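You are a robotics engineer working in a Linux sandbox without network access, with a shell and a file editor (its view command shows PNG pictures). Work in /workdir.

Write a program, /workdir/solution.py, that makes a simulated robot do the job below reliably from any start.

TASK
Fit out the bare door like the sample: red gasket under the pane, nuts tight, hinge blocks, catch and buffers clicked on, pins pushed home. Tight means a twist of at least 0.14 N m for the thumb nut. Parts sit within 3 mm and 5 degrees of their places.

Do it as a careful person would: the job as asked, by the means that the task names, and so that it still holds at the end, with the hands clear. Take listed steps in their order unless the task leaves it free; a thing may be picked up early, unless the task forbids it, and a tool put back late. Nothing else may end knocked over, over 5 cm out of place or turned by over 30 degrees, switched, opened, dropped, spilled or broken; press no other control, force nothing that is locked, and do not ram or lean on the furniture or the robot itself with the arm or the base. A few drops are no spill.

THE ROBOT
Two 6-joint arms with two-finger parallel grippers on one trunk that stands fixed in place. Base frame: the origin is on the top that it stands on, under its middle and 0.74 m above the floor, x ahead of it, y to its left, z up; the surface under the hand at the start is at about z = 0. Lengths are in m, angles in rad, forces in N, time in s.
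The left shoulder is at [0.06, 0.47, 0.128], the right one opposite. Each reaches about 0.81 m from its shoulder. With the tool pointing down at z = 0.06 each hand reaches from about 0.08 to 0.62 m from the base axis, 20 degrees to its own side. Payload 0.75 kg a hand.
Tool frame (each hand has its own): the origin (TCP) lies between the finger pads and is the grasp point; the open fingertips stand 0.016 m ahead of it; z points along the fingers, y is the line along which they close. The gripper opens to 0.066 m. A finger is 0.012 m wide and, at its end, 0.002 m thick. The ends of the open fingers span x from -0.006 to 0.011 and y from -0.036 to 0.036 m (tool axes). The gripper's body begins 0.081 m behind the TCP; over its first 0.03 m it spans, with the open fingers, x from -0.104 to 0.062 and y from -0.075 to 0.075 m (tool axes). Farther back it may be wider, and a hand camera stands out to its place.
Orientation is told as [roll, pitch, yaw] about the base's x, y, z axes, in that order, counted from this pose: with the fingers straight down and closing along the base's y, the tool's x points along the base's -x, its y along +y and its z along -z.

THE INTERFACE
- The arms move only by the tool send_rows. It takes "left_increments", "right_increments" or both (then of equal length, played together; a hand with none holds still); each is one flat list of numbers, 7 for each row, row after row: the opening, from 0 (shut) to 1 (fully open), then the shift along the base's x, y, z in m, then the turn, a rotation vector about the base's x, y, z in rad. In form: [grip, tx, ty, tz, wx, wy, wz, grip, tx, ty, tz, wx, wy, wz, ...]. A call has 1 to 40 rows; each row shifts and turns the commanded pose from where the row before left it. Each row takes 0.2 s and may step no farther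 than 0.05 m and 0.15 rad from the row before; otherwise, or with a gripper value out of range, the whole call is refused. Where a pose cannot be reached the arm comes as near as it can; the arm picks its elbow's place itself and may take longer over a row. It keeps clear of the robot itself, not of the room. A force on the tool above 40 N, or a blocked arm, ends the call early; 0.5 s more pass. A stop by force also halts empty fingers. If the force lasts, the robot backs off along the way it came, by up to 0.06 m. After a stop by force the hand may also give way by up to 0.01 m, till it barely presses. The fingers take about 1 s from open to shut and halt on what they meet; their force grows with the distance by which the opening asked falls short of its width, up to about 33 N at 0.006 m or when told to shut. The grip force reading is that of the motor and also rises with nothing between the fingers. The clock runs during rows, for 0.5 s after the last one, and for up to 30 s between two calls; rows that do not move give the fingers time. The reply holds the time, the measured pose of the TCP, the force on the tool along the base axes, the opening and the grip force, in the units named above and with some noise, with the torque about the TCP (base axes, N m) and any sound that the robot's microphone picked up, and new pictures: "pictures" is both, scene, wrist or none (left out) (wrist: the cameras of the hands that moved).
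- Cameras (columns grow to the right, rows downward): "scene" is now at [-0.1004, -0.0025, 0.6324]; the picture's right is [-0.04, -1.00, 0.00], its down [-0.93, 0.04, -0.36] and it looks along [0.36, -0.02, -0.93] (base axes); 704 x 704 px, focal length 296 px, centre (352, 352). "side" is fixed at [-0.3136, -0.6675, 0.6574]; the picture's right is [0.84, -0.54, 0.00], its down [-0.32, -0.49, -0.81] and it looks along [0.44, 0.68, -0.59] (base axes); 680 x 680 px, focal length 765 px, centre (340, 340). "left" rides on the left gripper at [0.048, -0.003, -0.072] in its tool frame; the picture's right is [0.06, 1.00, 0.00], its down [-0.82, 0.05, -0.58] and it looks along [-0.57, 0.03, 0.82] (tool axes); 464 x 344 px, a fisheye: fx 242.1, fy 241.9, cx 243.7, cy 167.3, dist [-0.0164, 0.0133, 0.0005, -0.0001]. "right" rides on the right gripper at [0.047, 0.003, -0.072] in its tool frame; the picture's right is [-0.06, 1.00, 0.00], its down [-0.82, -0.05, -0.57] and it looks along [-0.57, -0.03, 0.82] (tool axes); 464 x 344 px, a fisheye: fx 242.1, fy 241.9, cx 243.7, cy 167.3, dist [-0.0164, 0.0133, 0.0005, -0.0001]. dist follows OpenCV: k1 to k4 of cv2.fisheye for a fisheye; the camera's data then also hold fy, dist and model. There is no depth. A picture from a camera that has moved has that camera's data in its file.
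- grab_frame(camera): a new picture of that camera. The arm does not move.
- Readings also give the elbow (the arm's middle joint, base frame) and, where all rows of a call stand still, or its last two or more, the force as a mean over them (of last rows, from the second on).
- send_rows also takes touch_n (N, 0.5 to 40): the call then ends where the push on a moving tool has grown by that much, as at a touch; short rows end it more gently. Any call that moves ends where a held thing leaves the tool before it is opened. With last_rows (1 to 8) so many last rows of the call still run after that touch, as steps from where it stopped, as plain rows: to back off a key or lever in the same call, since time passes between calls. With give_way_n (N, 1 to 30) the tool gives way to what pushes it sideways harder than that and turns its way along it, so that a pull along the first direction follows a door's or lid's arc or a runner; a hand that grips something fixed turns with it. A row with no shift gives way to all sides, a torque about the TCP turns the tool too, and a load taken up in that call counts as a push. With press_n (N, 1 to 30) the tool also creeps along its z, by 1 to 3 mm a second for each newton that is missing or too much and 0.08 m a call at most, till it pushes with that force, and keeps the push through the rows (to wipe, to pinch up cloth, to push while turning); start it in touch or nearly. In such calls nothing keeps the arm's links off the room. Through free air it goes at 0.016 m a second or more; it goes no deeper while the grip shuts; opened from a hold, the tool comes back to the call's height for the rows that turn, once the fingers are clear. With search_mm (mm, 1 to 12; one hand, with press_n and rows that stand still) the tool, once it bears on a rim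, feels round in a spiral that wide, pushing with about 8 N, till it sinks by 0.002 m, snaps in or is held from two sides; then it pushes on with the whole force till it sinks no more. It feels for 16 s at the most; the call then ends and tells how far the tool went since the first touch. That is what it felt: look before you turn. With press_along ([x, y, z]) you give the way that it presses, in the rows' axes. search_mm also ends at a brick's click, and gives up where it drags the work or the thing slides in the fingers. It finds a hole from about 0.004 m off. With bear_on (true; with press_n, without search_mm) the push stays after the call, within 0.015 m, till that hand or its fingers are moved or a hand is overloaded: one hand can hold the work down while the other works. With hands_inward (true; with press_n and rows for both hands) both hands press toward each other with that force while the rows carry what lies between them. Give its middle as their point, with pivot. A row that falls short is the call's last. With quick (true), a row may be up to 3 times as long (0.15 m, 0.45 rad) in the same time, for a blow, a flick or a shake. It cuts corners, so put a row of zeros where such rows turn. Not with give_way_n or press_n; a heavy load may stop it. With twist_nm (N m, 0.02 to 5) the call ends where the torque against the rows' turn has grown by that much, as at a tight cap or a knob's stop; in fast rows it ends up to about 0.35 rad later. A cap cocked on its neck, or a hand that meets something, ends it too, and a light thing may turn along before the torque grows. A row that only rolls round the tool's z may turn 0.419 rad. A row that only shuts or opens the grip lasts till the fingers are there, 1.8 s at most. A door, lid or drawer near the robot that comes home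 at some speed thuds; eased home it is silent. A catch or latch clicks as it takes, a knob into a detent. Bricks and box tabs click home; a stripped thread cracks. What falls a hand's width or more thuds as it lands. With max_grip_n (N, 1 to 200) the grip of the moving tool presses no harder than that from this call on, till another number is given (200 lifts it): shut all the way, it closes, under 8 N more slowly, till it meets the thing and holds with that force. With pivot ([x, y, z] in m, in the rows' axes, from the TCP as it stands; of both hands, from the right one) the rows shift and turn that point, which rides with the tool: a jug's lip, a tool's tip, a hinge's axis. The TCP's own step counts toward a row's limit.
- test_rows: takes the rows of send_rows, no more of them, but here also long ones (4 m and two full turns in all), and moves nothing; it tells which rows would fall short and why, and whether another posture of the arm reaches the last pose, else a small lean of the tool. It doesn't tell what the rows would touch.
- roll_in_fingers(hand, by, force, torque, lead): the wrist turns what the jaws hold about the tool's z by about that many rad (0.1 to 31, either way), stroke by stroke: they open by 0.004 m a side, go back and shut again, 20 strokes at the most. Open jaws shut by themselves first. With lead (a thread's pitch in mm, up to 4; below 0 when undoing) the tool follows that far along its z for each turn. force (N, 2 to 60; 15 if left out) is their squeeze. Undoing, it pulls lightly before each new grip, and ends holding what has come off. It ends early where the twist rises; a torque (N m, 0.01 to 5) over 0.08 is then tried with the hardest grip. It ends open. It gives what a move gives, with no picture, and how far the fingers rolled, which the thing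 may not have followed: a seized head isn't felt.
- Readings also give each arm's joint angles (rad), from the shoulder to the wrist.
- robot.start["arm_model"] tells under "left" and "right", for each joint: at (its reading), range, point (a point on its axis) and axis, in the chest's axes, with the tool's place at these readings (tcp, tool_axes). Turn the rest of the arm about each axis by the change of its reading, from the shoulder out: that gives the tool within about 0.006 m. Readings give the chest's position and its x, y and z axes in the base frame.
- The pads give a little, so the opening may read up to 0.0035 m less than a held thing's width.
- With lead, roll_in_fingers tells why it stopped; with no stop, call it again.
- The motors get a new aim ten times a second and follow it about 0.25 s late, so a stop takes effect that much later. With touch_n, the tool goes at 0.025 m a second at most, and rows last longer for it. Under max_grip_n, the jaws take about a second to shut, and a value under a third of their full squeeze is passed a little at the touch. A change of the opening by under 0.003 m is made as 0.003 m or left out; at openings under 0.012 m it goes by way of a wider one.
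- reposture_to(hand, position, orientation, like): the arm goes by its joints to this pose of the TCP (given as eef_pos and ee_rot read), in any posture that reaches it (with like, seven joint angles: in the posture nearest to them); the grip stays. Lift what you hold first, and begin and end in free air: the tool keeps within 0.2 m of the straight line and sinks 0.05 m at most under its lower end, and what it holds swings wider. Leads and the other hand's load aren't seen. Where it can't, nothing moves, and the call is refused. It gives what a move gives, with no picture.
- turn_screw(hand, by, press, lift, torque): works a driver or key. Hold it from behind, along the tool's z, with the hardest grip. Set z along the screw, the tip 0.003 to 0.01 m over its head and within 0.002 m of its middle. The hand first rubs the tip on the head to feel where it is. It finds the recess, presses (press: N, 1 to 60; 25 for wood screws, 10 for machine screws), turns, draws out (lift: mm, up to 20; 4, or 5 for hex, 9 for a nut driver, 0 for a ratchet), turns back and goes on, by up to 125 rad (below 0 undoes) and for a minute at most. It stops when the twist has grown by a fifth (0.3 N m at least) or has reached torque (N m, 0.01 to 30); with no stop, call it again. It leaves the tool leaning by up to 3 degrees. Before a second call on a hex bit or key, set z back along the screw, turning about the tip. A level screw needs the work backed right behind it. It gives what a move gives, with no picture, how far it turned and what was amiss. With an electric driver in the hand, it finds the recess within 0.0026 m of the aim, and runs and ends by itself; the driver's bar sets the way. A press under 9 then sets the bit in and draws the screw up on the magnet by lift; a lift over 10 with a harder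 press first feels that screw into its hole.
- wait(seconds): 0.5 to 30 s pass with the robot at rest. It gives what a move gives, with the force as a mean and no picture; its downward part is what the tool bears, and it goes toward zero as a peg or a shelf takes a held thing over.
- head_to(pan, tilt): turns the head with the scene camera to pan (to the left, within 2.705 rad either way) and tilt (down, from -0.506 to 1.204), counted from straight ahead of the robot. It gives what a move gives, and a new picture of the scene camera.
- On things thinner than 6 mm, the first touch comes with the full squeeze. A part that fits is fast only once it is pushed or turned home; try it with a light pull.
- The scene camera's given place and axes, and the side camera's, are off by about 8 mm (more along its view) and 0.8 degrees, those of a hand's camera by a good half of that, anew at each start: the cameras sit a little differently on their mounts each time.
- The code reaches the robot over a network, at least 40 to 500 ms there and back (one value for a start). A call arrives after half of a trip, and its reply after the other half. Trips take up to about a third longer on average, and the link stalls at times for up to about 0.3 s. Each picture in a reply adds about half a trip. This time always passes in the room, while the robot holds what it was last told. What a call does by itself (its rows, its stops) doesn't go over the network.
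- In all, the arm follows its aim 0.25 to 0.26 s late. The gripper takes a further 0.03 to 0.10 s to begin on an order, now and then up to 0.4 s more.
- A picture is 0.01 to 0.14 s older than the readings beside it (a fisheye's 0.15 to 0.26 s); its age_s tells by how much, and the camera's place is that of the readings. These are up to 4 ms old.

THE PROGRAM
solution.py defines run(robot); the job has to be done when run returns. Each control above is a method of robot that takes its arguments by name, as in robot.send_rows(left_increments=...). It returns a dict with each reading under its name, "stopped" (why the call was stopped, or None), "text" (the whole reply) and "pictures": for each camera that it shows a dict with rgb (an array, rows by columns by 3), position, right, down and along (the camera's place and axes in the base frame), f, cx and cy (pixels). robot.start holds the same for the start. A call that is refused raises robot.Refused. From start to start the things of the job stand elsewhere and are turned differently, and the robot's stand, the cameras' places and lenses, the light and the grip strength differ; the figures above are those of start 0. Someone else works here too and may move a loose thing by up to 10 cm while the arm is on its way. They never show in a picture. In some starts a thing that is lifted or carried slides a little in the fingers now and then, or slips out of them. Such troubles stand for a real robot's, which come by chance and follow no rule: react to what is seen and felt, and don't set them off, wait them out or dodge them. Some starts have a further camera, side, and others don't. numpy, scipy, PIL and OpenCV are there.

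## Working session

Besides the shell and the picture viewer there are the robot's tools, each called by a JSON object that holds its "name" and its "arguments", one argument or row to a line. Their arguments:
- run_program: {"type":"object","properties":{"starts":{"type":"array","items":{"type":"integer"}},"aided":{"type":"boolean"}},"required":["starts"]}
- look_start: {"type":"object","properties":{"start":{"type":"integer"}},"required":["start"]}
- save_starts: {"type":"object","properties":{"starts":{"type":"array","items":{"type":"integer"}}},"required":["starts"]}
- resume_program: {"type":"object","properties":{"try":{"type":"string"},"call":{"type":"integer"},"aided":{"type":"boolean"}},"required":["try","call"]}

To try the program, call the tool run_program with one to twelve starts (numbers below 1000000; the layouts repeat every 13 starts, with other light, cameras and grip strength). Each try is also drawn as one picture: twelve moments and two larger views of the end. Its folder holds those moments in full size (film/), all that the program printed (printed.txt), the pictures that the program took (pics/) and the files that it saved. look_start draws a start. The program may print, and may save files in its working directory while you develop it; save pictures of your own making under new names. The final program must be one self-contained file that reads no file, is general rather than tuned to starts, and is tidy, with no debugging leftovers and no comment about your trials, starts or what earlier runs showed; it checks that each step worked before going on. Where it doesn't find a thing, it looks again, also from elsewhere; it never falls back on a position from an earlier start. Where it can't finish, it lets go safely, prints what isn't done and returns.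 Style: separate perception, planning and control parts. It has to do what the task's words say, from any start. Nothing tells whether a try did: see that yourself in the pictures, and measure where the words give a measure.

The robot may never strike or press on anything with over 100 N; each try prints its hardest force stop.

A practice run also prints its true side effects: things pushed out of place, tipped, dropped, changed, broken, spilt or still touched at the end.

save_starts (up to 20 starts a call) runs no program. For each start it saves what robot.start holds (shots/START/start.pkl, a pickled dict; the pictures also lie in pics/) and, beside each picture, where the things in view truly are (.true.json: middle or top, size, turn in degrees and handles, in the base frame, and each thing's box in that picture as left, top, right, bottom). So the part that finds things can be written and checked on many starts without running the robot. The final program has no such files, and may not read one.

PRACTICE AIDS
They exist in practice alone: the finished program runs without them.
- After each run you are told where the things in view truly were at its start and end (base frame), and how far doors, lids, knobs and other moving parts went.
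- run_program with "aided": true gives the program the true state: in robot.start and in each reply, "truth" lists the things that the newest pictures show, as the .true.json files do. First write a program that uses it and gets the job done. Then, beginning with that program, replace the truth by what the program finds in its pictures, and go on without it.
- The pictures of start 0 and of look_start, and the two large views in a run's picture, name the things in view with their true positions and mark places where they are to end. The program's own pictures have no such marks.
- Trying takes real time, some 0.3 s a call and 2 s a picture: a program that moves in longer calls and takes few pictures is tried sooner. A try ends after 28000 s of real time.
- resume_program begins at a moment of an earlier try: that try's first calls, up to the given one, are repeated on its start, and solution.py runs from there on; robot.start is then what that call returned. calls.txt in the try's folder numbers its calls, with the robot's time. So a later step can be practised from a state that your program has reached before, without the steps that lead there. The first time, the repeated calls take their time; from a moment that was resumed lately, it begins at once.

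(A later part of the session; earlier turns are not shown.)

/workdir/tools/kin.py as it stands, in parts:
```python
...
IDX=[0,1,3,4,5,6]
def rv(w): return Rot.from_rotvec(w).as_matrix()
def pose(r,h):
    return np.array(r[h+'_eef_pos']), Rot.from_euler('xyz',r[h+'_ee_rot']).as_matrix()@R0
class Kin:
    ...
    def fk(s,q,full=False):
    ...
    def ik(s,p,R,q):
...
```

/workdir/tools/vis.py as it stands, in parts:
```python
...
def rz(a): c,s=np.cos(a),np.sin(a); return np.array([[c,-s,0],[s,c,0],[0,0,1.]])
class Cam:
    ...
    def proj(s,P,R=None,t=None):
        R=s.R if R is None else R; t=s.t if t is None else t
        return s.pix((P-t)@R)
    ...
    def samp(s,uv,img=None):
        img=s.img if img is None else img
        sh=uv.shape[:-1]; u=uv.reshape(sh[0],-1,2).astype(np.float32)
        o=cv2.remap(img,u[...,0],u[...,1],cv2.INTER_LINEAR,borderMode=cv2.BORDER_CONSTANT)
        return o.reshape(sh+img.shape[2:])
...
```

View /workdir/view/a.png

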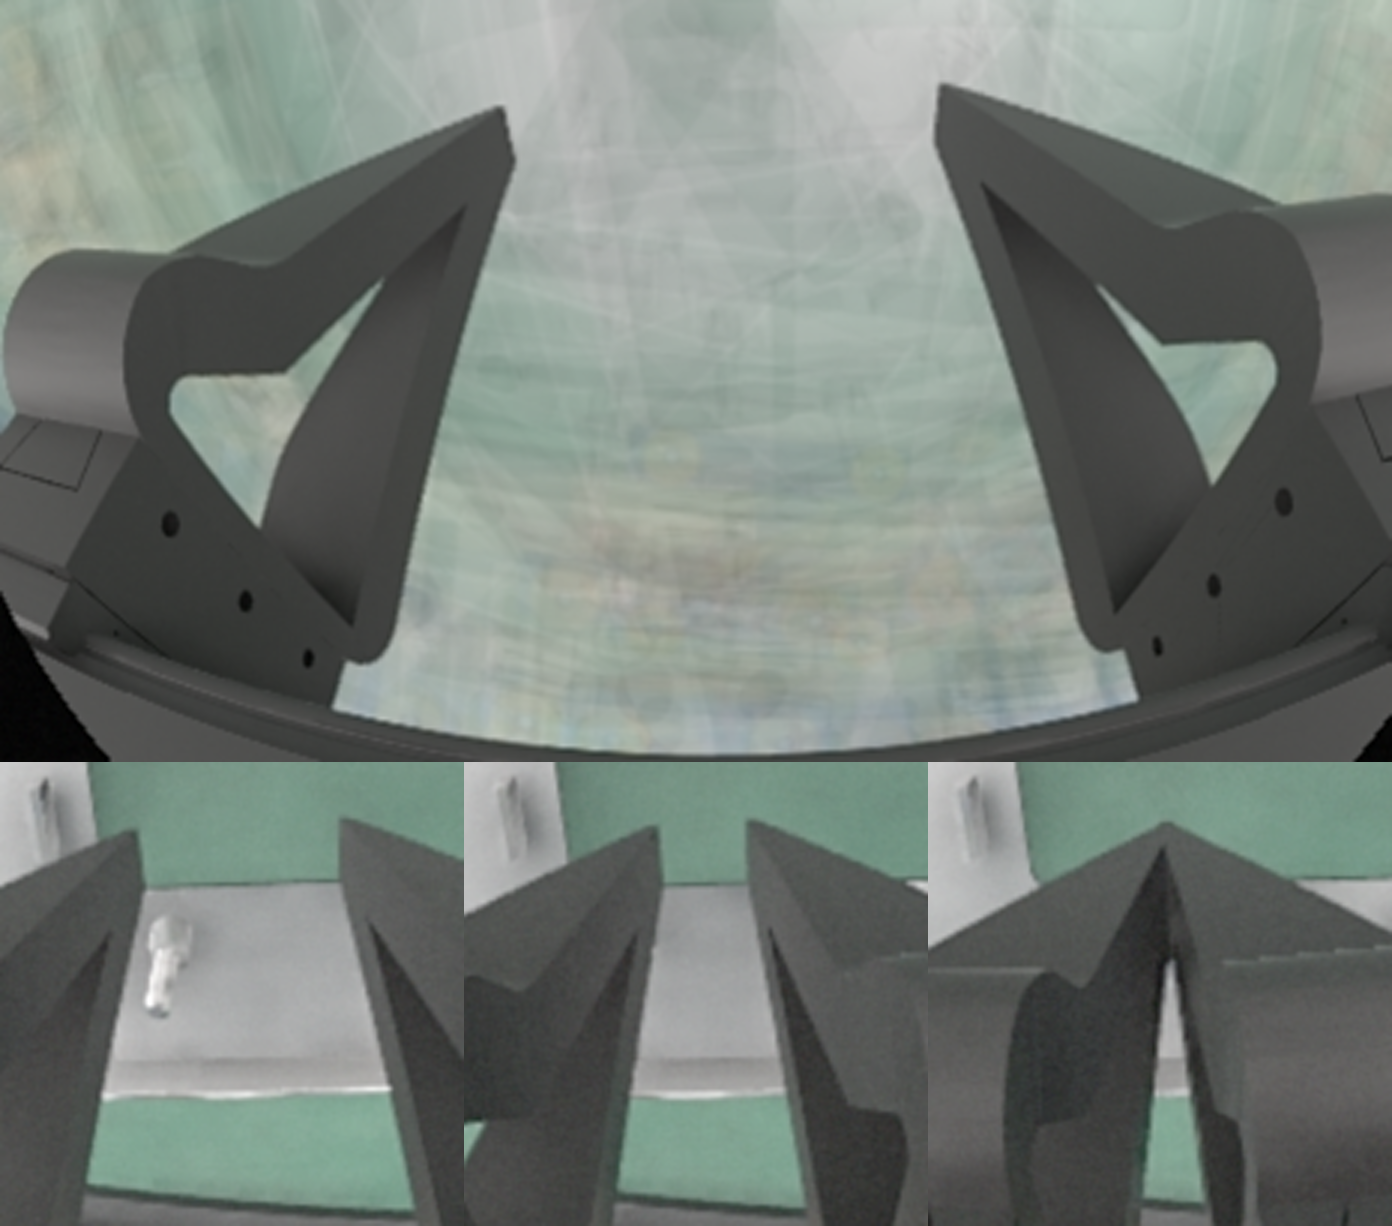

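```bash
cd /workdir; cat > /tmp/ff.py <<'EOF'
import sys; sys.path.insert(0,'/workdir/tools')
from vis import *
from scipy.optimize import least_squares
from scipy.sparse import lil_matrix
np.set_printoptions(precision=2,suppress=True,linewidth=200,floatmode='fixed',sign=' ')
G=pickle.load(open('/tmp/fits3.pkl','rb'))
S=[]
for s in (0,9,15,18,25,7):
  L=pickle.load(open(f'runs/004_start{s}/log.pkl','rb')); st=L[0]['r']
  for h in ('right','left'):
    K=Kin(st,h); F=[f for f in G if f['s']==s and f['h']==h]
    Dl=F[-1]['D']; F=[f for f in F if np.allclose(f['D'][1],Dl[1],atol=0.0011) and np.allclose(f['D'][0],Dl[0])]
    for f in F:
        p,R=pose(f['r'],h); f['q']=K.ik(p,R,np.array(f['r'][h+'_joint angles'])[IDX]); f['mR']=R.T@f['c'].R; f['mt']=R.T@(f['c'].t-p)
        f['W']=np.linalg.cholesky(np.linalg.inv(f['inf']['cov'][:6,:6]*4+np.diag([0.0003]*3+[0.002]*3)**2)).T
    mR=Rot.from_matrix([f['mR'] for f in F]).mean().as_matrix(); mt=np.mean([f['mt'] for f in F],0)
    def err(x,f):
        p,R=K.fk(f['q']+x[:6]); Rc=R@rv(x[9:12])@mR; tc=p+R@(mt+x[6:9])
        RD=rz(x[14])@Dl[0]; tD=Dl[1]+[x[12],x[13],0]
        return np.r_[RD.T@(tc-tD)-f['t'],Rot.from_matrix(RD.T@Rc@f['R'].T).as_rotvec()]
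    sg=np.array([0.04]*6+[0.004]*3+[0.01]*3+[0.0004,0.0004,0.005])
    o=least_squares(lambda x:np.r_[np.concatenate([f['W']@err(x,f) for f in F]),x/sg],np.zeros(15),x_scale=sg,loss='soft_l1')
    cov=np.linalg.inv(o.jac.T@o.jac)[6:12,6:12]
    ims=[e['r']['pictures'][h] for e in L if e.get('h')==h and e['tag']=='door']
    p=dict(ims[0]); p['rgb']=np.mean([i['rgb'] for i in ims],0)
    V=[(Cam(p),0.066)]+[(Cam(e['r']['pictures'][h]),e['r'][h+'_grip_width']) for e in L if e.get('h')==h and e['tag']=='grip'][:4]
    S.append(dict(s=s,h=h,R=rv(o.x[9:12])@mR,t=mt+o.x[6:9],cov=cov,V=V,mR=mR,mt=mt))
pickle.dump(S,open('/tmp/S.pkl','wb'))
a=S[10]; c=a['V'][0][0]; print(a['s'],a['h'])
for l,r in [((167,125.5),(314,118)),((171.5,143),(312,137.5)),((132,295),(357,293)),((58,173),(418,157))]:
    o=least_squares(lambda X:np.r_[c.proj(X*[1,-1,1],a['R'],a['t'])-l,c.proj(X,a['R'],a['t'])-r],[0,0.033,0]); print(o.x*1e3,o.fun)
for a in S: print(a['s'],a['h'],a['mt']*1e3,a['t']*1e3,np.sqrt(np.diag(a['cov']))*1e3,Rot.from_matrix(a['mR']).as_rotvec()*1e3,Rot.from_matrix(a['R']).as_rotvec()*1e3)
EOF
time python3 /tmp/ff.py
```

```text
7 right
[  5.08  36.02  24.39] [ 0.03  0.29 -0.00 -0.29]
[-5.29 35.78 24.36] [ 0.07  0.91 -0.03 -0.89]
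[-18.63  36.01 -51.84] [-0.22  1.50 -0.28 -1.42]
[ 26.08  41.56 -44.31] [ 0.04  0.76 -0.03 -0.69]
0 right [ 47.45   2.82 -70.77] [ 38.34   4.09 -63.95] [ 0.27  0.46  1.30  1.51  1.57  9.74] [-469.41 -497.64 1574.83] [-466.73 -491.73 1575.46]
0 left [ 47.13  -2.21 -71.28] [ 43.05  -7.99 -63.61] [ 0.26  0.50  1.30  1.55  1.43  9.94] [-490.21 -461.44 1460.49] [-485.06 -469.50 1456.63]
9 right [ 47.47   2.88 -70.68] [ 45.97  -2.79 -65.88] [ 0.31  0.55  2.31  1.73  1.78  9.73] [-468.89 -498.63 1574.00] [-466.48 -496.22 1575.27]
9 left [ 48.01  -2.28 -71.21] [ 48.25  -0.71 -78.67] [ 0.29  0.57  1.38  1.70  1.54  9.75] [-490.49 -461.52 1459.38] [-486.55 -459.87 1460.22]
15 right [ 47.57   2.82 -70.78] [ 48.95  -0.77 -72.03] [  0.29   0.59   2.11   1.70   1.77  10.53] [-467.85 -498.83 1575.03] [-475.23 -498.71 1578.92]
15 left [ 47.55  -3.47 -71.39] [ 46.20  -3.05 -73.93] [  0.27   0.54   1.45   1.52   1.45  10.05] [-489.93 -463.07 1459.88] [-502.40 -459.48 1463.94]
18 right [ 47.62   2.94 -70.59] [ 48.35   0.97 -72.54] [  0.28   0.57   1.33   1.58   1.56  10.36] [-468.73 -497.52 1575.22] [-476.85 -495.69 1579.33]
18 left [ 48.07  -3.25 -71.18] [ 47.18   1.62 -74.30] [  0.26   0.55   1.60   1.51   1.51  10.14] [-489.26 -461.39 1459.97] [-487.70 -462.25 1457.16]
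25 right [ 47.54   2.96 -70.65] [ 50.11  -4.12 -76.60] [  0.28   0.59   1.53   1.56   1.69  10.29] [-469.52 -496.57 1573.62] [-459.71 -487.94 1578.15]
25 left [ 48.03  -2.31 -71.23] [ 47.69  -4.11 -73.41] [  0.30   0.58   1.47   1.65   1.53  10.20] [-489.80 -460.43 1458.55] [-491.00 -466.28 1459.24]
7 right [ 46.91   2.91 -69.68] [ 50.90   4.77 -81.28] [ 0.29  0.59  1.78  1.67  1.67  9.71] [-470.06 -497.30 1574.53] [-462.79 -492.30 1574.47]
7 left [ 48.12  -2.20 -71.19] [ 47.16  -1.19 -74.78] [ 0.27  0.54  1.19  1.56  1.50  9.65] [-489.57 -460.80 1459.83] [-489.78 -466.04 1458.22]
real	0m6.370s
user	0m6.130s
sys	0m0.420s
```

```bash
cd /workdir; cat > /tmp/ff2.py <<'EOF'
import sys; sys.path.insert(0,'/workdir/tools')
from vis import *
from scipy.optimize import least_squares
np.set_printoptions(precision=2,suppress=True,linewidth=200,floatmode='fixed',sign=' ')
S=pickle.load(open('/tmp/S.pkl','rb'))
# lines: tip (front,back), back (start,end), ridge (start,end); y relative to half opening
g=np.array([[5.5,0,16],[-5,0,16],[-5,0,16],[-16,0,-45],[5.5,0.5,16],[24,6,-40]])*1e-3
FR=[np.linspace(0.2,0.8,6),np.linspace(0.05,0.9,24),np.linspace(0.05,0.7,20)]
def pts(g,w):
    P=[];T=[];I=[]
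    for sg in (-1,1):
        for k in range(3):
            a,b=g[2*k],g[2*k+1]; p=(a+FR[k][:,None]*(b-a)+[0,w/2,0])*[1,sg,1]; P.append(p); T.append(np.tile((b-a)*[1,sg,1],(len(p),1))); I.append(np.full(len(p),sg*(1,1,-1)[k]))
    return np.vstack(P),np.vstack(T),np.concatenate(I)
def edges(c,g,w,R,t,L):
    P,T,I=pts(g,w); uv=c.proj(P,R,t); d=c.proj(P+1e-3*T,R,t)-uv; d/=np.linalg.norm(d,axis=1)[:,None]; n=np.stack([-d[:,1],d[:,0]],1)*I[:,None]
    s=np.arange(-L-3,L+3.01,0.5); pr=sum(c.samp(uv[:,None]+k*d[:,None]+s[None,:,None]*n[:,None]) for k in (-1,0,1))[...,1]/3
    i=np.arange(6,len(s)-6); sc=np.where(pr[:,i-5]<65,np.minimum(pr[:,i+3],130)-pr[:,i-3],0); j=i[sc.argmax(1)]; ok=sc.max(1)>30
    k=np.arange(len(P))[:,None]; wv=j[:,None]+np.arange(-5,5)[None]; gr=np.maximum(pr[k,wv+1]-pr[k,wv],0); gr=np.maximum(gr-0.4*gr.max(1,keepdims=True),0)+1e-9
    off=(gr*(s[wv]+0.25)).sum(1)/gr.sum(1); return uv+off[:,None]*n,n,ok
X=np.zeros((12,6))
def mount(a,x): return rv(x[3:])@a['R'],a['t']+x[:3]
def resid(a,x,g,b):
    R,t=mount(a,x); return np.concatenate([(np.sum((c.proj(pts(g,w)[0],R,t)-e)*n,1)+b)[ok] for (c,w),(e,n,ok) in zip(a['V'],a['E'])])
b=0
for L in (22,12,6,3,3):
    for a,x in zip(S,X): a['E']=[edges(c,g,w,*mount(a,x),L) for c,w in a['V']]
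    free=[0,1,2,4,5,6,7,9,10,12,13,15,16]
    def unpack(z):
        gg=g.ravel().copy(); gg[free]+=z[72:72+len(free)]; return z[:72].reshape(12,6),gg.reshape(6,3),z[-1]
    def fun(z):
        Xn,gg,b=unpack(z); out=[]
        for a,x in zip(S,Xn):
            W=np.linalg.cholesky(np.linalg.inv(a['cov'])).T
            out+=[resid(a,x,gg,b)/(L/3),W@x]
        return np.concatenate(out+[z[72:-1]/0.01,[b/0.1]])
    o=least_squares(fun,np.r_[X.ravel(),np.zeros(len(free)),b],x_scale=np.r_[np.tile([1e-3]*3+[1e-2]*3,12),[1e-3]*len(free),1],loss='soft_l1',max_nfev=6)
    X,g,b=unpack(o.x); print(L,(g*1e3).ravel(),b)
for a,x in zip(S,X):
    r=resid(a,x,g,b); R,t=mount(a,x); print(a['s'],a['h'],len(r),'%.2f'%np.median(abs(r)),x*1e3,t*1e3,Rot.from_matrix(R@a['mR'].T).as_rotvec()*1e3)
pickle.dump((g,X),open('/tmp/fing.pkl','wb'))
EOF
time python3 /tmp/ff2.py
```

```text
22 [  5.50  -0.20  15.70  -5.00   0.25  15.33  -3.57   0.55  16.00 -21.29   4.98 -45.00   7.10   3.09  16.00  23.35  12.69 -40.00] -0.004438385821520143
12 [  5.50  -0.16  15.65  -5.00   0.11  14.83  -1.42  -0.08  16.00 -23.62   6.09 -45.00   7.79   2.76  16.00  21.38  19.87 -40.00] -0.008844301446161152
6 [  4.44  -0.14  16.24  -5.00   0.09  13.67  -1.22  -0.16  16.00 -23.86   6.17 -45.00   8.09   1.90  16.00  19.61  25.01 -40.00] -0.00962386183547469
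3 [  3.33  -0.19  16.49  -5.00   0.17  12.95  -1.29  -0.15  16.00 -23.88   6.16 -45.00   8.16   1.76  16.00  19.23  26.19 -40.00] -0.01705187593929309
3 [  1.55  -0.18  16.54  -5.00   0.27  11.82  -1.29  -0.15  16.00 -23.86   6.15 -45.00   8.16   1.75  16.00  19.21  26.23 -40.00] -0.014604579370494754
0 right 482 0.14 [ 0.14  0.23 -0.88  1.53 -0.95  2.22] [ 38.48   4.32 -64.84] [-0.46  4.44  1.31]
0 left 486 0.12 [-0.30 -0.16 -1.89 -4.85  2.14 11.85] [ 42.75  -8.15 -65.50] [ 4.12 -0.26 11.05]
9 right 482 0.13 [ 0.02  0.02  0.62  1.20 -0.01 -0.10] [ 45.99  -2.78 -65.26] [ 0.89  3.12  0.59]
9 left 457 0.11 [-0.06 -0.36  0.41 -1.89  0.27 -4.07] [ 48.19  -1.07 -78.26] [-0.46  3.87 -3.45]
15 right 483 0.12 [-0.00 -0.63  2.37 -0.23  0.08 -9.05] [ 48.95  -1.40 -69.66] [-5.97 -4.32 -6.10]
15 left 492 0.12 [-0.04 -0.83  0.71 -3.29  0.06 -9.97] [ 46.16  -3.88 -73.22] [-14.67  -4.85  -8.22]
18 right 490 0.10 [ 0.13  0.43 -0.03  1.01 -0.24  6.82] [ 48.48   1.40 -72.57] [-6.20 -4.10  9.41]
18 left 490 0.12 [-0.17 -0.28  0.96 -2.28  1.08 -0.50] [ 47.01   1.34 -73.34] [ 0.03  1.21 -2.74]
25 right 484 0.16 [-0.09 -0.16 -0.85  0.51 -0.25 -4.01] [ 50.02  -4.28 -77.45] [ 0.15 11.68 -1.45]
25 left 483 0.13 [-0.08 -0.70  0.39 -2.75  0.48 -5.28] [ 47.62  -4.81 -73.02] [-0.52 -4.02 -3.00]
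7 right 478 0.09 [-0.17 -0.07 -1.71  1.12  0.44 -3.99] [ 50.73   4.70 -82.99] [ 2.68  8.19 -4.87]
7 left 483 0.10 [ 0.06 -0.15  0.63 -1.56  0.13 -0.25] [ 47.22  -1.34 -74.15] [ 1.66 -3.58 -0.21]
real	0m14.968s
user	0m18.562s
sys	0m0.144s
```

```bash
cd /workdir; cat > /tmp/a.py <<'EOF'
import sys,json; sys.path.insert(0,'/workdir/tools')
from vis import *
from scipy.optimize import least_squares
np.set_printoptions(precision=3,suppress=True,linewidth=200)
st=pickle.load(open('shots/0/start.pkl','rb')); a=Cam(st['pictures']['scene']); b=Cam(st['pictures']['side'])
for n,p,q in [('TL',(263.5,168),(495,153)),('BL',(278,278),(413,276)),('BR',(409,274),(561,378)),('nutTL',(324.6,221.3),(500,232)),('nutBR',(358.5,250.4),(509.5,290.5)),('pinL',(303,211),(489,210)),('stud',(373.5,345),(400.5,381))]:
    o=least_squares(lambda X:np.r_[a.proj(X)-p,b.proj(X)-q],[0.4,0,0.05]); print(n,o.x,o.fun)
for s in range(20):
    st=pickle.load(open(f'shots/{s}/start.pkl','rb')); a=Cam(st['pictures']['scene'])
    T=json.load(open(f'shots/{s}/pics/000_scene.true.json'))['things']; out=''
    X,Y=np.meshgrid(np.arange(0,0.4,0.01),np.arange(-0.35,0.35,0.01)); m=np.median(a.samp(a.proj(np.stack([X,Y,0*X],-1))).reshape(-1,3),0)
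    seen=set()
    for t in T:
        k=t['name'].split()[-1]
        if k in seen or k in('gasket','pin'): continue
        seen.add(k); x0,y0,x1,y1=t['box']; cx,cy=(x0+x1)//2,(y0+y1)//2
        if k=='door': cx+=35
        if k=='nut': cx+=3
        out+=' %s %s'%(k,a.rgb[cy,cx])
    print(s,m.astype(int),out)
EOF
python3 /tmp/a.py; python3 - <<'EOF'
import cv2,numpy as np
a=cv2.imread('/workdir/shots/4/pics/000_side.png')[0:400,280:680]; b=cv2.imread('/workdir/shots/8/pics/000_side.png')[0:400,250:650]
cv2.imwrite('/workdir/view/a.png',cv2.resize(np.hstack([a,b]),None,fx=1.7,fy=1.7))
EOF
```

```text
TL [0.506 0.158 0.191] [ 0.659 -4.036 -2.094  2.584]
BL [0.358 0.159 0.016] [ 1.069 -5.02  -2.75   1.96 ]
BR [ 0.353 -0.166  0.026] [ 1.33  -6.715 -2.868  2.434]
nutTL [0.412 0.033 0.136] [ 0.827 -4.526 -2.265  2.279]
nutBR [ 0.37 -0.04  0.09] [ 0.917 -4.754 -2.276  2.048]
pinL [0.431 0.079 0.146] [ 0.738 -4.1   -2.105  2.181]
stud [ 0.163 -0.065  0.036] [ 1.781 -7.662 -4.034  2.228]
0 [ 90 138 115]  door [177 185 185] pane [ 54 130  65] bar [ 66 138 243] nut [253 253 226] block [97 98 98] catch [251 255 252] buffer [63 64 66]
1 [ 69 106  91]  door [144 147 151] pane [ 45 108  54] bar [ 65 128 215] nut [219 199 100] block [47 49 50] catch [83 82 82] buffer [61 61 64]
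2 [ 90 135 112]  door [206 210 210] pane [ 53 133  64] bar [ 92 167 251] nut [255 255 174] block [35 38 37] catch [255 255 251] buffer [84 84 83]
3 [100 146 123]  door [211 210 211] pane [ 57 136  65] bar [101 180 255] nut [254 255 250] block [22 25 24] catch [110 109 106] buffer [67 66 67]
4 [ 83 129 108]  door [195 204 204] pane [ 55 132  66] bar [ 73 145 237] nut [235 240 202] block [17 23 22] catch [248 255 253] buffer [80 82 83]
5 [ 88 127 103]  door [203 200 195] pane [ 51 128  60] bar [ 87 157 241] nut [255 249 162] block [87 84 83] catch [171 164 155] buffer [71 69 67]
6 [ 97 141 117]  door [193 192 190] pane [ 59 138  66] bar [ 94 169 255] nut [255 255 242] block [39 42 41] catch [230 228 222] buffer [82 80 79]
7 [ 82 120  96]  door [153 151 149] pane [ 47 121  54] bar [ 78 147 232] nut [253 242 160] block [56 57 57] catch [255 255 246] buffer [75 75 76]
8 [112 167 147]  door [218 224 236] pane [ 68 168  89] bar [113 198 254] nut [255 255 215] block [108 111 117] catch [255 254 255] buffer [77 78 83]
9 [ 94 132 104]  door [183 179 170] pane [ 58 132  61] bar [ 91 159 243] nut [255 241 127] block [94 91 87] catch [206 197 180] buffer [84 79 77]
10 [ 80 129 111]  door [172 186 192] pane [ 48 130  65] bar [ 77 157 255] nut [244 253 151] block [ 90  97 100] catch [116 127 126] buffer [86 90 94]
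11 [ 88 129 106]  door [192 192 190] pane [ 54 137  65] bar [ 91 167 255] nut [255 255 217] block [84 84 83] catch [255 255 253] buffer [62 61 62]
12 [ 89 135 113]  door [182 187 186] pane [ 57 138  67] bar [ 37  85 164] nut [255 226 103] block [87 90 90] catch [153 154 151] buffer [85 84 83]
13 [ 86 124 101]  door [170 165 163] pane [ 54 123  59] bar [ 63 125 216] nut [255 244 199] block [93 89 88] catch [255 250 242] buffer [63 60 59]
14 [ 89 133 109]  door [175 178 175] pane [ 59 138  68] bar [ 84 160 255] nut [255 250 135] block [76 79 77] catch [255 255 255] buffer [74 74 74]
15 [ 89 133 114]  door [192 196 201] pane [ 51 130  65] bar [ 88 157 247] nut [242 242 157] block [80 83 85] catch [200 200 201] buffer [77 77 79]
16 [ 90 134 112]  door [183 187 187] pane [ 57 133  67] bar [ 97 168 246] nut [239 241 228] block [75 77 76] catch [109 108 106] buffer [61 61 62]
17 [106 158 129]  door [243 245 240] pane [ 73 164  82] bar [ 89 177 253] nut [255 255 235] block [33 38 35] catch [255 255 255] buffer [113 114 112]
18 [ 96 135 108]  door [221 211 204] pane [ 57 136  63] bar [ 89 158 241] nut [255 251 163] block [97 92 90] catch [115 107  96] buffer [101  97  96]
19 [ 94 140 115]  door [194 197 195] pane [ 61 145  70] bar [ 97 174 255] nut [255 255 248] block [46 49 48] catch [219 221 214] buffer [70 71 71]
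```

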